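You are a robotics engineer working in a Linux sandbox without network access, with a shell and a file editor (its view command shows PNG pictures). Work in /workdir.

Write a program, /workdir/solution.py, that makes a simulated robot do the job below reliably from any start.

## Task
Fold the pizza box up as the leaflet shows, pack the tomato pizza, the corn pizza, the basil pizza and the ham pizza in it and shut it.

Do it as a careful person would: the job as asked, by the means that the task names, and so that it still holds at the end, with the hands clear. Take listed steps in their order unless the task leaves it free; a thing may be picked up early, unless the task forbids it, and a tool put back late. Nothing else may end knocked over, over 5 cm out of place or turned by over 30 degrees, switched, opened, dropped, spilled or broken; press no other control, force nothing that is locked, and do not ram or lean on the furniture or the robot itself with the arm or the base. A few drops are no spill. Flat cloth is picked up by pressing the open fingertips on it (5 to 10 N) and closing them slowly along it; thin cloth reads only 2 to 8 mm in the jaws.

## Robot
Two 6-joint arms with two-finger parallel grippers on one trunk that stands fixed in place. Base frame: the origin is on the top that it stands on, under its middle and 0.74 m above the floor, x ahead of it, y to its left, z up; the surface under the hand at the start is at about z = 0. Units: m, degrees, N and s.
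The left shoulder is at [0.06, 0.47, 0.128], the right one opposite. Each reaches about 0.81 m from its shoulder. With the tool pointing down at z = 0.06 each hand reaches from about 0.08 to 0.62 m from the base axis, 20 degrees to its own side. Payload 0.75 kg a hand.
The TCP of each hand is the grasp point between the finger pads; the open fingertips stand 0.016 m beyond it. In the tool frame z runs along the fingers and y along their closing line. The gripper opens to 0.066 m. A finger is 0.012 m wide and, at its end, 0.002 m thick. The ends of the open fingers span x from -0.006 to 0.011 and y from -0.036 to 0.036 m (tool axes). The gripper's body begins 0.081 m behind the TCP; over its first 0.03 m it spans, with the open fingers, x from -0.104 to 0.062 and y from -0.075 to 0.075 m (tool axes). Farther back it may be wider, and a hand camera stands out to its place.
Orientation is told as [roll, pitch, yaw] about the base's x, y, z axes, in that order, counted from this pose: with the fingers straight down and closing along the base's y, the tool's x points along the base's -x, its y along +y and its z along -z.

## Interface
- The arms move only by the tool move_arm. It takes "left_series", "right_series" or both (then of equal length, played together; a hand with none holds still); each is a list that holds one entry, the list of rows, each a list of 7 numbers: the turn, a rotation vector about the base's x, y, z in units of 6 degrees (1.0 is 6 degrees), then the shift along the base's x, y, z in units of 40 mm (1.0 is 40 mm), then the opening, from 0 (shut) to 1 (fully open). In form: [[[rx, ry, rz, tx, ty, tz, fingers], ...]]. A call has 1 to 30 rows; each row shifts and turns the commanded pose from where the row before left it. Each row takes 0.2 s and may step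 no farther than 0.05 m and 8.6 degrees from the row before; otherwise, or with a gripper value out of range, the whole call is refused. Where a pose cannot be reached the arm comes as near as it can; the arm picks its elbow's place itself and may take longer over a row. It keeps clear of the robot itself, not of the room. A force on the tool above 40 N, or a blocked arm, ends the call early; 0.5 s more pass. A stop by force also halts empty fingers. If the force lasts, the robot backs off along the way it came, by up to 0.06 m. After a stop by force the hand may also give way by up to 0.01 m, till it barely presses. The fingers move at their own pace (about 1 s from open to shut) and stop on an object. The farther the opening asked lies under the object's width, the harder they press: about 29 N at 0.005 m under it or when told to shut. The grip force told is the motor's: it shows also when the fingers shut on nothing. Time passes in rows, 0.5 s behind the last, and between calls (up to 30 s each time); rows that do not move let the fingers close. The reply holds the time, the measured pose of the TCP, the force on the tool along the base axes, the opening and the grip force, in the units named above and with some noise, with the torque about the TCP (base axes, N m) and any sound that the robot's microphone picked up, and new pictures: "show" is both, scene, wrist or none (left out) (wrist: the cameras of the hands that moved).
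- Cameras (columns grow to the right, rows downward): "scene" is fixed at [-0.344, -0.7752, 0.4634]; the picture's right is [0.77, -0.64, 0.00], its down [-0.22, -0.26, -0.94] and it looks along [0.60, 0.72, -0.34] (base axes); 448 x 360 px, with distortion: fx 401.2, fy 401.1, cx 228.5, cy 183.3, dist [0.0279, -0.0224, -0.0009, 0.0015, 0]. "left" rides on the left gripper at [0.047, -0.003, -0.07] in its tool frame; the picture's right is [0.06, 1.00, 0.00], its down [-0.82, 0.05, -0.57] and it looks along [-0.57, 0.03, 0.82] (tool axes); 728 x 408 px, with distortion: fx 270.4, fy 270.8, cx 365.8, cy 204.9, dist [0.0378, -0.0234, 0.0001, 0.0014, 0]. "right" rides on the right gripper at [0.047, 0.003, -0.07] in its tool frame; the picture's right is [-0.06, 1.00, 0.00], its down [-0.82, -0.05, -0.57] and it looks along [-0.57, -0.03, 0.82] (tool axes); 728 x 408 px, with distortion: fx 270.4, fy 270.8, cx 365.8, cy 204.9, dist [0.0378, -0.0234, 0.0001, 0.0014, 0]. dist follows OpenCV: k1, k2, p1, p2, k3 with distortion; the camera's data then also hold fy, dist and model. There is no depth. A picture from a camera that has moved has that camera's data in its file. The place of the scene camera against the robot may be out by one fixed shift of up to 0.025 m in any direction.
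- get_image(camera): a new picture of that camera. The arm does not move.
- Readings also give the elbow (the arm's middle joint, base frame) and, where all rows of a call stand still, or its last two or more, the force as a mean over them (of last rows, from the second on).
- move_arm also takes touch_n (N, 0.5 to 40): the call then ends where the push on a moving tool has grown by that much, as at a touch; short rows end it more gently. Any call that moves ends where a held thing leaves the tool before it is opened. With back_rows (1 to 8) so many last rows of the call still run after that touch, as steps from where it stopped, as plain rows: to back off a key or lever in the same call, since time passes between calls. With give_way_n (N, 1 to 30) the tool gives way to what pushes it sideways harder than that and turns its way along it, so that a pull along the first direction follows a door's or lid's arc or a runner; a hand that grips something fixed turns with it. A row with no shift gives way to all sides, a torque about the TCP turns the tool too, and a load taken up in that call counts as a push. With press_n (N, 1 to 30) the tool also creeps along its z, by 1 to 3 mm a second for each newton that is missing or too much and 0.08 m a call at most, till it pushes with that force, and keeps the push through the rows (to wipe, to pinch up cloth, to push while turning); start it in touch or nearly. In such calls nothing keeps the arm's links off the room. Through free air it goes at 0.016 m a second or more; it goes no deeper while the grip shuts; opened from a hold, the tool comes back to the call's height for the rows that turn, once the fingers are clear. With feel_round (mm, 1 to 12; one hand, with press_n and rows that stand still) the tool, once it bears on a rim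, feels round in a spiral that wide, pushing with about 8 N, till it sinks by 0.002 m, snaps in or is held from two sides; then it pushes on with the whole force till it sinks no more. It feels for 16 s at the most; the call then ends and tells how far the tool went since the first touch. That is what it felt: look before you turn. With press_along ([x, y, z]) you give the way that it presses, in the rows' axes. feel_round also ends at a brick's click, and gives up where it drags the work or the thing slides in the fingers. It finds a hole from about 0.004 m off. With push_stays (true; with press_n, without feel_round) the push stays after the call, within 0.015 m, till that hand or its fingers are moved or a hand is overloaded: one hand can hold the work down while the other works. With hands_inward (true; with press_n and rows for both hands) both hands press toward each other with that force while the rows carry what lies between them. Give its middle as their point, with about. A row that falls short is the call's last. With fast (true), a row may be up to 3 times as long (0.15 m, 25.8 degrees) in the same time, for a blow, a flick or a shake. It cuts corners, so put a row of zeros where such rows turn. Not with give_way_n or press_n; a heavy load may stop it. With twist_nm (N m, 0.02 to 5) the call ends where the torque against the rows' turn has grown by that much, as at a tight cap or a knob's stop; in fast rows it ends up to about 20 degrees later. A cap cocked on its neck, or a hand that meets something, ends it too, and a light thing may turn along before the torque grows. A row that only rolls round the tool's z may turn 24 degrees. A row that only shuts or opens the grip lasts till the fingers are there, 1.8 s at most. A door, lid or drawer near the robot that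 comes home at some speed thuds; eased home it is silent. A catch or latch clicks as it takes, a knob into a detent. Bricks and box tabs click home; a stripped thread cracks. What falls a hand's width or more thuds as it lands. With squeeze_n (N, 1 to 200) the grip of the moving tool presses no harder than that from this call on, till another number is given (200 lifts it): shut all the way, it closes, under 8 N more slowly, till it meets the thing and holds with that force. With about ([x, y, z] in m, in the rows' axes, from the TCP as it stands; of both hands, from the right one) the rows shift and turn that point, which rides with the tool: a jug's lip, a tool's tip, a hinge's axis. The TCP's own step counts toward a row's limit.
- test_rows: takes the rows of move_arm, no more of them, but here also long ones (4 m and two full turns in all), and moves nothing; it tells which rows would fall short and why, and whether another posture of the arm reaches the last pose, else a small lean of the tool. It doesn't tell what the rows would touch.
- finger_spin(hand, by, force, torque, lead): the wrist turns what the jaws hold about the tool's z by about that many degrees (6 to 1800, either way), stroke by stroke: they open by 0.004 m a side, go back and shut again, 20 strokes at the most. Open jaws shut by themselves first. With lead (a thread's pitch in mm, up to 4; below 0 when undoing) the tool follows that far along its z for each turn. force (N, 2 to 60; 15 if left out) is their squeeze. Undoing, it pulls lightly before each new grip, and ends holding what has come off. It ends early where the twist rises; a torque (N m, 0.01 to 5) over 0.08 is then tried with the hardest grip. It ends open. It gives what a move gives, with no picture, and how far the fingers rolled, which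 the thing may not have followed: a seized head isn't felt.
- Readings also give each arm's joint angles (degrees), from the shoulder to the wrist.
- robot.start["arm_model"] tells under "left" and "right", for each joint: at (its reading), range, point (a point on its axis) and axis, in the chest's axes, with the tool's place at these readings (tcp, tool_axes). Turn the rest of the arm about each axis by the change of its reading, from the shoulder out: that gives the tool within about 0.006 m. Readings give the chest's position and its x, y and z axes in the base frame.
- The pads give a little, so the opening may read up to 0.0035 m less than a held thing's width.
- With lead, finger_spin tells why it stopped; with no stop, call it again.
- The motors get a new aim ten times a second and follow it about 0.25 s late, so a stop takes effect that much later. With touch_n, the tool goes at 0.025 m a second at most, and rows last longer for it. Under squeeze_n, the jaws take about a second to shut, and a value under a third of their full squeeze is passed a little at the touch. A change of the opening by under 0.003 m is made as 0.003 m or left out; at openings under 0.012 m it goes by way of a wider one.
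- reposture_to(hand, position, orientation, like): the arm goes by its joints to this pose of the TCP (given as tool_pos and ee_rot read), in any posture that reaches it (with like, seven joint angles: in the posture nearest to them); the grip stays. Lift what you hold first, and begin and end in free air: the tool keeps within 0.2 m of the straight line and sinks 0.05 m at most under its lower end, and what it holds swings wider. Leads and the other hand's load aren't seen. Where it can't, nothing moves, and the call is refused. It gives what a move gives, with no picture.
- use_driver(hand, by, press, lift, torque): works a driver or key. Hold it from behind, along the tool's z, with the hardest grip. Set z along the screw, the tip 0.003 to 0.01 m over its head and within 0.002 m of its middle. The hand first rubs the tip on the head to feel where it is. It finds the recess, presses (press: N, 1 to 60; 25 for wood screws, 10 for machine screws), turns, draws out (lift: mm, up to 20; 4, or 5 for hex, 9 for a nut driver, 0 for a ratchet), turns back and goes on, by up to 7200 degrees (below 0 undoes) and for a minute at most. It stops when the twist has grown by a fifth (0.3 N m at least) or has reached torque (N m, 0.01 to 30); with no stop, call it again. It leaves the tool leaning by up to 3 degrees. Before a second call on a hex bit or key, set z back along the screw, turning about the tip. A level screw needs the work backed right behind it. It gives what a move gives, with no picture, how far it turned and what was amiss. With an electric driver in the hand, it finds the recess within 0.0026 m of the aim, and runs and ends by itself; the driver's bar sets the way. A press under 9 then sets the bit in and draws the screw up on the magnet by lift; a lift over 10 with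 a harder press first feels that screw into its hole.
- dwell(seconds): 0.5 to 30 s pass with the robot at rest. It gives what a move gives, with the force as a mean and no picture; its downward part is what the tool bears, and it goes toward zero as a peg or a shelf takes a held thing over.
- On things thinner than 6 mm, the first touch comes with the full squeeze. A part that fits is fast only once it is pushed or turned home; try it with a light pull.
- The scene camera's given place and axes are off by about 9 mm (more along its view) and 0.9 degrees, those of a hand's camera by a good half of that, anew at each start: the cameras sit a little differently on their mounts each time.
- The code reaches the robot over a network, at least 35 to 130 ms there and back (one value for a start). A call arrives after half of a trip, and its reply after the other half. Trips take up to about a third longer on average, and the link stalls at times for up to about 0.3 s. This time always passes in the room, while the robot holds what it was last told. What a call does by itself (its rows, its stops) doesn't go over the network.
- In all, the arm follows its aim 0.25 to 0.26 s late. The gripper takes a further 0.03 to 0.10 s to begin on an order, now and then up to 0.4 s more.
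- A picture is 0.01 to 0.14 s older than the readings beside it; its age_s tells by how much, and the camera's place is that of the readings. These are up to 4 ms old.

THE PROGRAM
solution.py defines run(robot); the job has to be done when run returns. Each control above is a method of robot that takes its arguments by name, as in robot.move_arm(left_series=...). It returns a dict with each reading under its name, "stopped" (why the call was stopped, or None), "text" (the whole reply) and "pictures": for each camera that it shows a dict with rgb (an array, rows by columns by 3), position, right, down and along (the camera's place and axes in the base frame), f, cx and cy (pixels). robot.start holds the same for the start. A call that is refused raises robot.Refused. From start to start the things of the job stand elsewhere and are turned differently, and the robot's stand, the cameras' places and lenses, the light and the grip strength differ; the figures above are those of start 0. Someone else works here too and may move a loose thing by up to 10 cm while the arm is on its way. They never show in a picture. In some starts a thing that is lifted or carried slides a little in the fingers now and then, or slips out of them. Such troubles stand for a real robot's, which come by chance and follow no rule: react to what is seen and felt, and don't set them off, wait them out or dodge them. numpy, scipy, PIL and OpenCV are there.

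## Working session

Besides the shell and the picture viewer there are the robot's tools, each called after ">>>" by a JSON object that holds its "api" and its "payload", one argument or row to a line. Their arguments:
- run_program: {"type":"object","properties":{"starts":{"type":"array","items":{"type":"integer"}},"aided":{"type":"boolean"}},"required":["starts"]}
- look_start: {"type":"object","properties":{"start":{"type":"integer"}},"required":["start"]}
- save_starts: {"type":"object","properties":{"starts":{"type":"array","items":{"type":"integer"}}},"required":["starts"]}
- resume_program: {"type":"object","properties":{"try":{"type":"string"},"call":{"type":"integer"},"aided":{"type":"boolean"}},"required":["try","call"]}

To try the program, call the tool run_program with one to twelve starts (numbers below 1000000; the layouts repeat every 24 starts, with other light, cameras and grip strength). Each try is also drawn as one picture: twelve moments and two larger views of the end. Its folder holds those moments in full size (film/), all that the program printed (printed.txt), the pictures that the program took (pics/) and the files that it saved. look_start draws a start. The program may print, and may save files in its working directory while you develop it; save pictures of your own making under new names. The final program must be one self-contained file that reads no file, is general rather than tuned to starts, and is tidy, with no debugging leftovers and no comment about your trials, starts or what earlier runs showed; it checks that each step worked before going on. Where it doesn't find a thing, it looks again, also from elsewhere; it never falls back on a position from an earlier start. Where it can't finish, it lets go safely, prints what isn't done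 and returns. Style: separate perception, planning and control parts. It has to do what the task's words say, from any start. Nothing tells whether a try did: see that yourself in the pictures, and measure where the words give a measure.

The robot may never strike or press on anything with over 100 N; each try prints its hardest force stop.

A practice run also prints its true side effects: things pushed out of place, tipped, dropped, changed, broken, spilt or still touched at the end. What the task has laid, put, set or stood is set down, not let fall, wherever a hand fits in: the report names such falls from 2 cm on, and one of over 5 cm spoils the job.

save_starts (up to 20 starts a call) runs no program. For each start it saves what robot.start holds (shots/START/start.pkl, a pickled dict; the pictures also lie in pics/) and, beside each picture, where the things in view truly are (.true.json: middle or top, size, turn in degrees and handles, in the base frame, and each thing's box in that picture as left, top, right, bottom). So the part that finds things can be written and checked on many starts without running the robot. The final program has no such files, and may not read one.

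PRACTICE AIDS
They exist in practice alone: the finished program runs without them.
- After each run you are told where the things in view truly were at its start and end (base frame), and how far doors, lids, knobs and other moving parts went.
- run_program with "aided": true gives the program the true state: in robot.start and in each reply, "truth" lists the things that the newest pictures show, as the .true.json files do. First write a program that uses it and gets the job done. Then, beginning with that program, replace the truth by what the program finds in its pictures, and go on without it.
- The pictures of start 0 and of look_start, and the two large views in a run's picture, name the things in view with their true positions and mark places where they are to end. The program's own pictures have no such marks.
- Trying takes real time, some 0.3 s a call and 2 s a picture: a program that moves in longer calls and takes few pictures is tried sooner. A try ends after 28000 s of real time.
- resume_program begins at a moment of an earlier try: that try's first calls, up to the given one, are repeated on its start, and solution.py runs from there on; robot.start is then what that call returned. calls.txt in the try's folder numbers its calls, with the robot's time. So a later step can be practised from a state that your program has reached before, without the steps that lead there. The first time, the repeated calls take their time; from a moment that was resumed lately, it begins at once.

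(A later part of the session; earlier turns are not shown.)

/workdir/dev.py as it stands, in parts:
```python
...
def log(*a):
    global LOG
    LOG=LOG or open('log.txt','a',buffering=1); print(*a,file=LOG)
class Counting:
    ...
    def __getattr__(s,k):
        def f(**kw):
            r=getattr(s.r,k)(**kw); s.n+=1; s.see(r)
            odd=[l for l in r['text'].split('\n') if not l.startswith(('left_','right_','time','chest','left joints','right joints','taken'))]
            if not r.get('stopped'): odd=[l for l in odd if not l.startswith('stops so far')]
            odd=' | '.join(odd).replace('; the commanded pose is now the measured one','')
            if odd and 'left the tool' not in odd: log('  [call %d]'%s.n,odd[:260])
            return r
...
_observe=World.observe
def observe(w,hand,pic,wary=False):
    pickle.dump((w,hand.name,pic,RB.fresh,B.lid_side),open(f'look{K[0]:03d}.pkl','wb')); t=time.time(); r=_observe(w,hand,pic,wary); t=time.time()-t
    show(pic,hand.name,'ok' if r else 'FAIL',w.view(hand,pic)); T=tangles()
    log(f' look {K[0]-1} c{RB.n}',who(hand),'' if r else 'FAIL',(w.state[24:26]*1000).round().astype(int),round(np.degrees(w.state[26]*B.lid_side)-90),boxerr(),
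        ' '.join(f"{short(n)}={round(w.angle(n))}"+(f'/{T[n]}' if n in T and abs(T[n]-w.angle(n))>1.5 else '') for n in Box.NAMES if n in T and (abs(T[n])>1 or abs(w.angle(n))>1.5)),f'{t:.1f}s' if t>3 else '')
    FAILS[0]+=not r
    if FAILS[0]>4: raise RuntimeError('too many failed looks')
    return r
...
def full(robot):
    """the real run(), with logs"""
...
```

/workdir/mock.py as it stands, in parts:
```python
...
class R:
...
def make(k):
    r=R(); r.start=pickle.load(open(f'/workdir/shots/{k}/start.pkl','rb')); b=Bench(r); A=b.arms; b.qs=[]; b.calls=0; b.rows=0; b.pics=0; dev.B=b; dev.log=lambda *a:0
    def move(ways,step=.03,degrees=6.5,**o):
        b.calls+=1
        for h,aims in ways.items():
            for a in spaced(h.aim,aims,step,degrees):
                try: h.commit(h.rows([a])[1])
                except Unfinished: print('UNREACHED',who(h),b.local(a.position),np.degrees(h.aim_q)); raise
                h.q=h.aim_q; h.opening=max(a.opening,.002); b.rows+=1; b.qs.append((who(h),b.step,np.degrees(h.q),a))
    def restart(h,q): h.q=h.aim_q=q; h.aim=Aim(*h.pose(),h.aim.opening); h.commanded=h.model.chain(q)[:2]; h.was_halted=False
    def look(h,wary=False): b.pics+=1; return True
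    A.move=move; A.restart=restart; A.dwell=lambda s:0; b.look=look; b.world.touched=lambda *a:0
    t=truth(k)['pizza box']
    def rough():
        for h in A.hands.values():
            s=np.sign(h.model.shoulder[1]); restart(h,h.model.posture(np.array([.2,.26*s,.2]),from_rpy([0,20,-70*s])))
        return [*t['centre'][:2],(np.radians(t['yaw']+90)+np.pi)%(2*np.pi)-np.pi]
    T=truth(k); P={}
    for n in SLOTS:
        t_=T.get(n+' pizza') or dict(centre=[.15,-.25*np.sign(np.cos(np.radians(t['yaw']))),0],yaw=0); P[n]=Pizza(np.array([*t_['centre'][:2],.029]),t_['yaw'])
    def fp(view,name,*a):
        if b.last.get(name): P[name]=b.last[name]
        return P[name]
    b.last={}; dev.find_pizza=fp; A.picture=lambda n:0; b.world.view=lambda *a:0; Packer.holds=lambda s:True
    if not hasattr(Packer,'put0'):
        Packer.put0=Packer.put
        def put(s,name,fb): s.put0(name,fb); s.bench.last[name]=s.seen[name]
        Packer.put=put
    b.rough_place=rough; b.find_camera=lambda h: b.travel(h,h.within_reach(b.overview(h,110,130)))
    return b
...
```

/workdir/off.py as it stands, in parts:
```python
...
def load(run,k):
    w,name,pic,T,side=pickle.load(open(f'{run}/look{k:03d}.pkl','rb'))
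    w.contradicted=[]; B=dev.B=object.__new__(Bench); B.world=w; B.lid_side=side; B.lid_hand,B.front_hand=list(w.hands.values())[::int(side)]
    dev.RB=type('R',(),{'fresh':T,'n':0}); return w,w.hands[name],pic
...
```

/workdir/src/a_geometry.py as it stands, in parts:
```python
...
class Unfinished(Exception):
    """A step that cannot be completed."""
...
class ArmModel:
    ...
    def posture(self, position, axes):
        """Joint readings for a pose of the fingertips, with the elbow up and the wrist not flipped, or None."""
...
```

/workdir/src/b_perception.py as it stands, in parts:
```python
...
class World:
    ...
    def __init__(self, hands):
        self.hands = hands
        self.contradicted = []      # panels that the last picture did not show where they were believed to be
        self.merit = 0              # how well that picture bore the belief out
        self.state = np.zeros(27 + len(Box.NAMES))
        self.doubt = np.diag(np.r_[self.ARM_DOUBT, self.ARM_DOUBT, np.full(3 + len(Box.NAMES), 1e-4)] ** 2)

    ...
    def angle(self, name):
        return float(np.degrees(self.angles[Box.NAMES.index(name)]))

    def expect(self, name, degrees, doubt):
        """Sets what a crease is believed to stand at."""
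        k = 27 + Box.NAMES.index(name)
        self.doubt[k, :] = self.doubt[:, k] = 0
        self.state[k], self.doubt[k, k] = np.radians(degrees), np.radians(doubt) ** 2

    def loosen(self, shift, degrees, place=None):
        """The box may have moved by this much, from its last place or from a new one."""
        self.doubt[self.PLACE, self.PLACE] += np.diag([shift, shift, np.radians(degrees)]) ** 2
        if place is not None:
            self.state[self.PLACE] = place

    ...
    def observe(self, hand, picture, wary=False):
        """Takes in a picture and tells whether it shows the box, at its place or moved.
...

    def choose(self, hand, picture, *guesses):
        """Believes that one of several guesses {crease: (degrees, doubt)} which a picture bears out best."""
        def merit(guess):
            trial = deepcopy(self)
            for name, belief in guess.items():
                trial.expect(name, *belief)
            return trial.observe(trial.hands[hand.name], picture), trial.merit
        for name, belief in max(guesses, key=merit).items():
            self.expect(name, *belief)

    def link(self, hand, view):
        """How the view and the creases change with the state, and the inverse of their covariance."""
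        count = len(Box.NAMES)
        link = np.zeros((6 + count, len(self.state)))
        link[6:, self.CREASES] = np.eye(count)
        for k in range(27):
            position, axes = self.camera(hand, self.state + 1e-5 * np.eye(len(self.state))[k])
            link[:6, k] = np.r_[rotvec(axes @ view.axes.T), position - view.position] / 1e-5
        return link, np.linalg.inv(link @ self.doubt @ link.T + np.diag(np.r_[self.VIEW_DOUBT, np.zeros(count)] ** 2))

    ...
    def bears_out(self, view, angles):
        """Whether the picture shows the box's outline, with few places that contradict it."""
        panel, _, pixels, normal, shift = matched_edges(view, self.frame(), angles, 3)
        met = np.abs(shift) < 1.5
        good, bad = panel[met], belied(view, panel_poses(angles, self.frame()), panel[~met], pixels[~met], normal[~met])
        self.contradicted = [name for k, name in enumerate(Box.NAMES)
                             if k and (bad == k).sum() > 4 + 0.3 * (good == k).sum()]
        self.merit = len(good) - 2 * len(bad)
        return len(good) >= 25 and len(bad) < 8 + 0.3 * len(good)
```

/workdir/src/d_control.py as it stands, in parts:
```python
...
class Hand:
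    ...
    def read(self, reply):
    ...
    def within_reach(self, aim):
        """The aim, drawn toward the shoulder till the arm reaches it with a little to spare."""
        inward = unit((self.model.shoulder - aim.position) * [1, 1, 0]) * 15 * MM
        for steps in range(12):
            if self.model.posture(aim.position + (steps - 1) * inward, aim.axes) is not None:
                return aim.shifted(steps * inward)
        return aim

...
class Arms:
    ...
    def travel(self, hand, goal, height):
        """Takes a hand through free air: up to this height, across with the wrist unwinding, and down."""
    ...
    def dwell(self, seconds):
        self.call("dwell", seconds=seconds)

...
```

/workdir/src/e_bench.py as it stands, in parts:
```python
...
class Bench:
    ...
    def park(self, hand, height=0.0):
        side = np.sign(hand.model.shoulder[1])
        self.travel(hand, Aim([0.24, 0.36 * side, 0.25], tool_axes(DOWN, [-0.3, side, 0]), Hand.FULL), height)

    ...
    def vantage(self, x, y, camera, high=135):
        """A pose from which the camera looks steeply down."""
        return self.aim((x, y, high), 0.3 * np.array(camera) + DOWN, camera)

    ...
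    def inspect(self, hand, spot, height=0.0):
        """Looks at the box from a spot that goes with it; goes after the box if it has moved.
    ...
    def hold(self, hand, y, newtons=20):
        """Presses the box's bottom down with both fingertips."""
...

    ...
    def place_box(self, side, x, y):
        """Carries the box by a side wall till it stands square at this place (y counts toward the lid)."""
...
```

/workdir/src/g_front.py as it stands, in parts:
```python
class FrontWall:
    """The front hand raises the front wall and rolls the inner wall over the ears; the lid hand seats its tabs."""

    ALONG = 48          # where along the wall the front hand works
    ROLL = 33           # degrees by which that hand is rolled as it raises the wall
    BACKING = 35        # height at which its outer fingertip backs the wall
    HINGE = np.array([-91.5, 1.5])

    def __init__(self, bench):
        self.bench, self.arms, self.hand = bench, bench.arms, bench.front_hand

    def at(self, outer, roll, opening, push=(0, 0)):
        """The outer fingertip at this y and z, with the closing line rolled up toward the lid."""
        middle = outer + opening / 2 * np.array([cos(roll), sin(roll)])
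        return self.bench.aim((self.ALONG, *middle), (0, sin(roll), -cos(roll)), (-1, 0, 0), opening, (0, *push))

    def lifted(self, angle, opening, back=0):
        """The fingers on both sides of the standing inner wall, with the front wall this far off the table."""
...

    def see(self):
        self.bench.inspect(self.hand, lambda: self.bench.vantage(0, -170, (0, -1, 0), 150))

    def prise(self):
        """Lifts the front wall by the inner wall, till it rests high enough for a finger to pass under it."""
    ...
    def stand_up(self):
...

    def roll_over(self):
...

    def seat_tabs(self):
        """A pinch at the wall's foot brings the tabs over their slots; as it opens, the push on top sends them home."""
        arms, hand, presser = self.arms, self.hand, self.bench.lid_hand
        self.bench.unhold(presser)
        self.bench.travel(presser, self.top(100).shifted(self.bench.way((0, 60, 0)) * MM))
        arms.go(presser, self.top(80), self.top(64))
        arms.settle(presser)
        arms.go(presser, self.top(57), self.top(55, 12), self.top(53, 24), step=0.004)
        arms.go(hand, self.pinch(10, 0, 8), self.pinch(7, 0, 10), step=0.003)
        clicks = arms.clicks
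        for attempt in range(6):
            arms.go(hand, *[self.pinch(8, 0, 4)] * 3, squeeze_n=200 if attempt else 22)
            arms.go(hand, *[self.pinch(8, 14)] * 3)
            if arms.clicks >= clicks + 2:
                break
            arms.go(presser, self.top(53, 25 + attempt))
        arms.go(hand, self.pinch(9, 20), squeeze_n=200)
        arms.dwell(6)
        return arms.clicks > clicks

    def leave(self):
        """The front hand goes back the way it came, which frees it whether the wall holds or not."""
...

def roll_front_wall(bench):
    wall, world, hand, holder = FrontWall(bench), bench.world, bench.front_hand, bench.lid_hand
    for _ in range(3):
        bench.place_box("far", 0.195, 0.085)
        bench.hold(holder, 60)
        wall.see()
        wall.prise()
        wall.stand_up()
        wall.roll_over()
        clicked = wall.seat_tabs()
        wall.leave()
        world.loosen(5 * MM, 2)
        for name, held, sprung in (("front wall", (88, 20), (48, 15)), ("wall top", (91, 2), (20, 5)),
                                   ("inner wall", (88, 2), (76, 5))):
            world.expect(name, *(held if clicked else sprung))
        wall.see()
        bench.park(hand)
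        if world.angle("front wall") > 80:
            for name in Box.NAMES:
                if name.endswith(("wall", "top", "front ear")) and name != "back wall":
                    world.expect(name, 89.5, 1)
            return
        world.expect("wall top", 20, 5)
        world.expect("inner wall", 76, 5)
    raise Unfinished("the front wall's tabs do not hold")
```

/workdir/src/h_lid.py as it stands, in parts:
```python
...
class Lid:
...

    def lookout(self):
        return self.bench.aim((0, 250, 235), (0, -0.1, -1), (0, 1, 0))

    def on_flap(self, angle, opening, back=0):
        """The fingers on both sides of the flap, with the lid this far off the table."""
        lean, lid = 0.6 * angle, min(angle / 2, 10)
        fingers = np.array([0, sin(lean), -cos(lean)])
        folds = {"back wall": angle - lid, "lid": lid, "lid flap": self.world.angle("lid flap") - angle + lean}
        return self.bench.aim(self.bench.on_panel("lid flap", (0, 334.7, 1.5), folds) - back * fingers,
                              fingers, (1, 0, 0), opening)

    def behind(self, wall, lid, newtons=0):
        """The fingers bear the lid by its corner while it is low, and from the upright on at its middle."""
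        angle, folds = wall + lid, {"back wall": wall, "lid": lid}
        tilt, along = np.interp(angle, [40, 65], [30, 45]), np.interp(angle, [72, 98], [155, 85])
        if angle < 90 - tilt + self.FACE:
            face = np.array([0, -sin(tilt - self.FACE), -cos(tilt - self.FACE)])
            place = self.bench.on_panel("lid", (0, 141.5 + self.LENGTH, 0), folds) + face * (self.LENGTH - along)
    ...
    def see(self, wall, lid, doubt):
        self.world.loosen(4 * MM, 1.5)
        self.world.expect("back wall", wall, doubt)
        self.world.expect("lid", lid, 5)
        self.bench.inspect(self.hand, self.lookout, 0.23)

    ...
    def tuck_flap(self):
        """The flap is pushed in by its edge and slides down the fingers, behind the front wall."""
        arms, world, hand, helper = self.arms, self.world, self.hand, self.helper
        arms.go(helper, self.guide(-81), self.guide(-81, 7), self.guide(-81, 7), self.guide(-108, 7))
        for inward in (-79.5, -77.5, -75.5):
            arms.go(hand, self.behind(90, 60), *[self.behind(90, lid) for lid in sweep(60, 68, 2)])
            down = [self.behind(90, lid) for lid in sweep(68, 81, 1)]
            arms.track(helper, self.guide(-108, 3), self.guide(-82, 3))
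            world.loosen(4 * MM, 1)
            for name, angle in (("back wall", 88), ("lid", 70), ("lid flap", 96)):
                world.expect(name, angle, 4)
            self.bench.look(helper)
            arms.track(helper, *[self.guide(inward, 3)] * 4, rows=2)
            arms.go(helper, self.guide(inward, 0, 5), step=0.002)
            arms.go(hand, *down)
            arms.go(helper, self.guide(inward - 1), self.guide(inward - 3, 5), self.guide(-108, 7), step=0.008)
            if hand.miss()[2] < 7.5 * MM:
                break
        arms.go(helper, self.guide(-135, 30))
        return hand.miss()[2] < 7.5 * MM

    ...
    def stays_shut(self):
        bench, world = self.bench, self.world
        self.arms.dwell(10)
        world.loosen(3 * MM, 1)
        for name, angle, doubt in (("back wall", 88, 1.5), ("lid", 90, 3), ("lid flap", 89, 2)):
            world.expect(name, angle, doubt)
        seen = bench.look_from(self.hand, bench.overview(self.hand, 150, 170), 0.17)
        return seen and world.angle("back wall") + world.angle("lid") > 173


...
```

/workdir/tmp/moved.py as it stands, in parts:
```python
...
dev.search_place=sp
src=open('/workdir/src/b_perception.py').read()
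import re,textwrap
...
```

```bash
cd /workdir && python3 - <<'E'
def sub(f,a,b):
    s=open(f).read(); assert s.count(a)==1,(f,a,s.count(a)); open(f,'w').write(s.replace(a,b))
f='src/b_perception.py'
s=open(f).read(); a=s.index('    def choose('); b=s.index('    def link(')
s=s[:a]+'''    def rate(self, hand, picture, guess):
        """How well a picture would bear out a guess at some creases."""
        trial = deepcopy(self)
        trial.believe(guess)
        return max(trial.observe(trial.hands[hand.name], picture) * trial.merit, 0)

'''+s[b:]
open(f,'w').write(s)
sub(f,'''    def loosen(self''','''    def believe(self, creases):
        """Sets the beliefs {crease: (degrees, doubt)}."""
        for name, belief in creases.items():
            self.expect(name, *belief)

    def loosen(self''')
f='src/g_front.py'
sub(f,'''    HINGE = np.array([-91.5, 1.5])
''','''    HINGE = np.array([-91.5, 1.5])
    HELD = {"front wall": (89, 2), "wall top": (90, 2), "inner wall": (89, 2)}
    SPRUNG = {"front wall": (47, 4), "wall top": (12, 5.5), "inner wall": (75, 5)}
''')
sub(f,'''    def see(self):
        self.bench.inspect(self.hand, lambda: self.bench.vantage(0, -170, (0, -1, 0), 150))
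''','''    def lookout(self):
        return self.bench.vantage(0, -170, (0, -1, 0), 150)

    def see(self):
        self.bench.inspect(self.hand, self.lookout)

    def stands(self):
        """Whether the wall is seen to stay up once the hands have left it."""
        hand, world = self.hand, self.bench.world
        world.loosen(5 * MM, 2)
        self.bench.travel(hand, hand.within_reach(self.lookout()))
        picture = self.arms.picture(hand.name)
        sprung = world.rate(hand, picture, self.SPRUNG) > 1.4 * world.rate(hand, picture, self.HELD)
        world.believe(self.SPRUNG if sprung else self.HELD)
        self.see()
        return world.angle("front wall") > 80
''')
sub(f,'''    def seat_tabs(self):
        """A pinch at the wall's foot brings the tabs over their slots; as it opens, the push on top sends them home."""''',
'''    def seat_tabs(self, clicks):
        """A pinch at the wall's foot brings the tabs over their slots; as it opens, the push on top sends them home.

        Goes on till the count of clicks has reached this number."""''')
sub(f,'''        clicks = arms.clicks
        for attempt''','''        for attempt''')
sub(f,'''arms.clicks >= clicks + 2:''','''arms.clicks >= clicks:''')
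sub(f,'''        arms.dwell(6)
        return arms.clicks > clicks
''','''        arms.dwell(6)
''')
s=open(f).read(); a=s.index('def roll_front_wall(')
s=s[:a]+'''def roll_front_wall(bench):
    """Done when the wall stays up and both tabs have clicked; a wall that stays up in silence is pressed once more."""
    wall, world, arms, stood = FrontWall(bench), bench.world, bench.arms, False
    for _ in range(4):
        bench.place_box("far", 0.195, 0.085)
        bench.hold(bench.lid_hand, 60)
        wall.see()
        wall.prise()
        wall.stand_up()
        clicks = arms.clicks + 2
        wall.roll_over()
        wall.seat_tabs(clicks)
        wall.leave()
        stands = wall.stands()
        bench.park(bench.front_hand)
        if stands and (stood or arms.clicks >= clicks):
            for name in ("near wall", "far wall", "near front ear", "far front ear", *wall.HELD):
                world.expect(name, 89.5, 1)
            return
        stood = stands
    raise Unfinished("the front wall's tabs do not hold")
'''
open(f,'w').write(s)
f='src/h_lid.py'
sub(f,'''            for name, angle in (("back wall", 88), ("lid", 70), ("lid flap", 96)):
                world.expect(name, angle, 4)
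''','''            world.believe({"back wall": (88, 4), "lid": (70, 4), "lid flap": (96, 4)})
''')
sub(f,'''        for name, angle, doubt in (("back wall", 88, 1.5), ("lid", 90, 3), ("lid flap", 89, 2)):
            world.expect(name, angle, doubt)
''','''        world.believe({"back wall": (88, 1.5), "lid": (90, 3), "lid flap": (89, 2)})
''')
sub(f,'''        self.world.expect("back wall", wall, doubt)
        self.world.expect("lid", lid, 5)
''','''        self.world.believe({"back wall": (wall, doubt), "lid": (lid, 5)})
''')
# harness
sub('dev.py','''def observe(w,hand,pic,wary=False):
''','''def observe(w,hand,pic,wary=False):
    if w is not B.world: r=_observe(w,hand,pic,wary); log('    rate',r,w.merit,round(w.angle('front wall'))); return r
''')
sub('dev.py','''            if odd and 'left the tool' not in odd:''','''            if odd and 'left the tool' not in odd and (k!='test_rows' or 'short' in odd):''')
sub('mock.py','''A.move=move;''','''A.allows=lambda h,*a:all(h.model.posture(x.position,x.axes) is not None for x in a); b.world.rate=lambda *a:1; A.move=move;''')
E
python3 mock.py 2>&1 | tail; sed -n 1,40p sm.py
```

```text
  File "/workdir/mock.py", line 47, in <module>
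    for b.step,(what,step) in enumerate(STEPS): step(b)
                                                ~~~~^^^
  File "/workdir/src/i_pack.py", line 148, in pack_pizzas
    packer.pack(name)
    ~~~~~~~~~~~^^^^^^
  File "/workdir/src/i_pack.py", line 138, in pack
    self.put(name, grip, self.in_box(pizza))
    ~~~~~~~~^^^^^^^^^^^^^^^^^^^^^^^^^^^^^^^^
TypeError: make.<locals>.put() takes 3 positional arguments but 4 were given
"""compact summary of a run's logs: python3 sm.py 094 [start]"""
import sys,glob,re
for run in sorted(glob.glob('/workdir/runs/%s*%s/'%(sys.argv[1],'_start'+sys.argv[2] if sys.argv[2:] else ''))):
    print('=====',run.split('/')[-2]); out=''; last={}; pos=None
    for l in open(run+'log.txt'):
        l=l.rstrip()
        if l.startswith('##'): m=re.match(r'## (\d+).*call (\d+)',l); out+=f'\n#{m[1]} c{m[2]}:'
        elif l.startswith(' look'):
            m=re.match(r' look (\d+) c(\d+) (\w) (FAIL)? *\[ *(-?\d+) +(-?\d+)\] (-?\d+) (err \[.*?\] -?\d+)?( TILT \S+)?(.*)',l)
            if m[4]: out+=f' FAIL@{m[1]}{m[3]}'
            if m[9]: out+=m[9]
            p=int(m[5]),int(m[6]),int(m[7])
            if pos is None or max(abs(p[0]-pos[0]),abs(p[1]-pos[1]))>9 or abs(p[2]-pos[2])>4: out+=f' @{m[1]}({p[0]},{p[1]},{p[2]})'; pos=p
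            for n,e,t in re.findall(r'(\w+)=(-?\d+)(?:/(-?\d+))?',m[10]):
                e=int(e); t=int(t or e); o=last.get(n,(0,0))
                if (abs(t-o[1])>4 and t>-10) or (abs(e-t)>6 and abs(o[0]-o[1])<=6): out+=f' {n}={e}'+(f'/{t}' if abs(e-t)>2 else '')
                if abs(t-o[1])>4 or (abs(e-t)>6)!=(abs(o[0]-o[1])>6): last[n]=(e,t)
        elif l.startswith(' pizza'):
            m=re.match(r' pizza (\d+) c\d+ (\w+) (None|at \[ *(\S+)\. +(\S+)\.)',l); out+=f' {m[2][0]}'+('?' if m[3]=='None' else f'({m[4]},{m[5]})')
        elif l.startswith('  [call'):
            if 'click' in l: out+=' click'*l.count('click')
            else: out+=' '+l.strip()[:130]
        elif l.startswith(('!!','end')) or 'holds' in l or 'snap' in l: out+='\n  '+l.strip()[:260]
    print(out.strip())
```

```bash
cd /workdir && python3 - <<'E'
def sub(f,a,b):
    s=open(f).read(); assert s.count(a)==1,(f,a,s.count(a)); open(f,'w').write(s.replace(a,b))
sub('mock.py','def put(s,name,fb): s.put0(name,fb)','def put(s,name,g,fb): s.put0(name,g,fb)')
f='src/b_perception.py'
sub(f,'''        self.contradicted = []      # panels that the last picture did not show where they were believed to be
''','''        self.handled = set()        # creases that may have left their flat state
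        self.contradicted = []      # those of them that the last picture did not show as they were believed to be
''')
sub(f,'''        k = 27 + Box.NAMES.index(name)
''','''        k = 27 + Box.NAMES.index(name)
        self.handled.add(name)
''')
sub(f,'''if k and (bad == k)''','''if name in self.handled and (bad == k)''')
sub('off.py','w.contradicted=[];','w.contradicted=[]; w.handled=getattr(w,"handled",set(Box.NAMES[1:]));')
sub('sm.py',"""l.startswith(('!!','end')) or""","""l.startswith(('!!','end','    rate')) or""")
E
python3 mock.py 2>&1 | tail; cat > solution.py <<'E'
import sys; sys.path.insert(0,'/workdir')
import dev
def run(robot): dev.full(robot)
E
```

```text
(no output)
```

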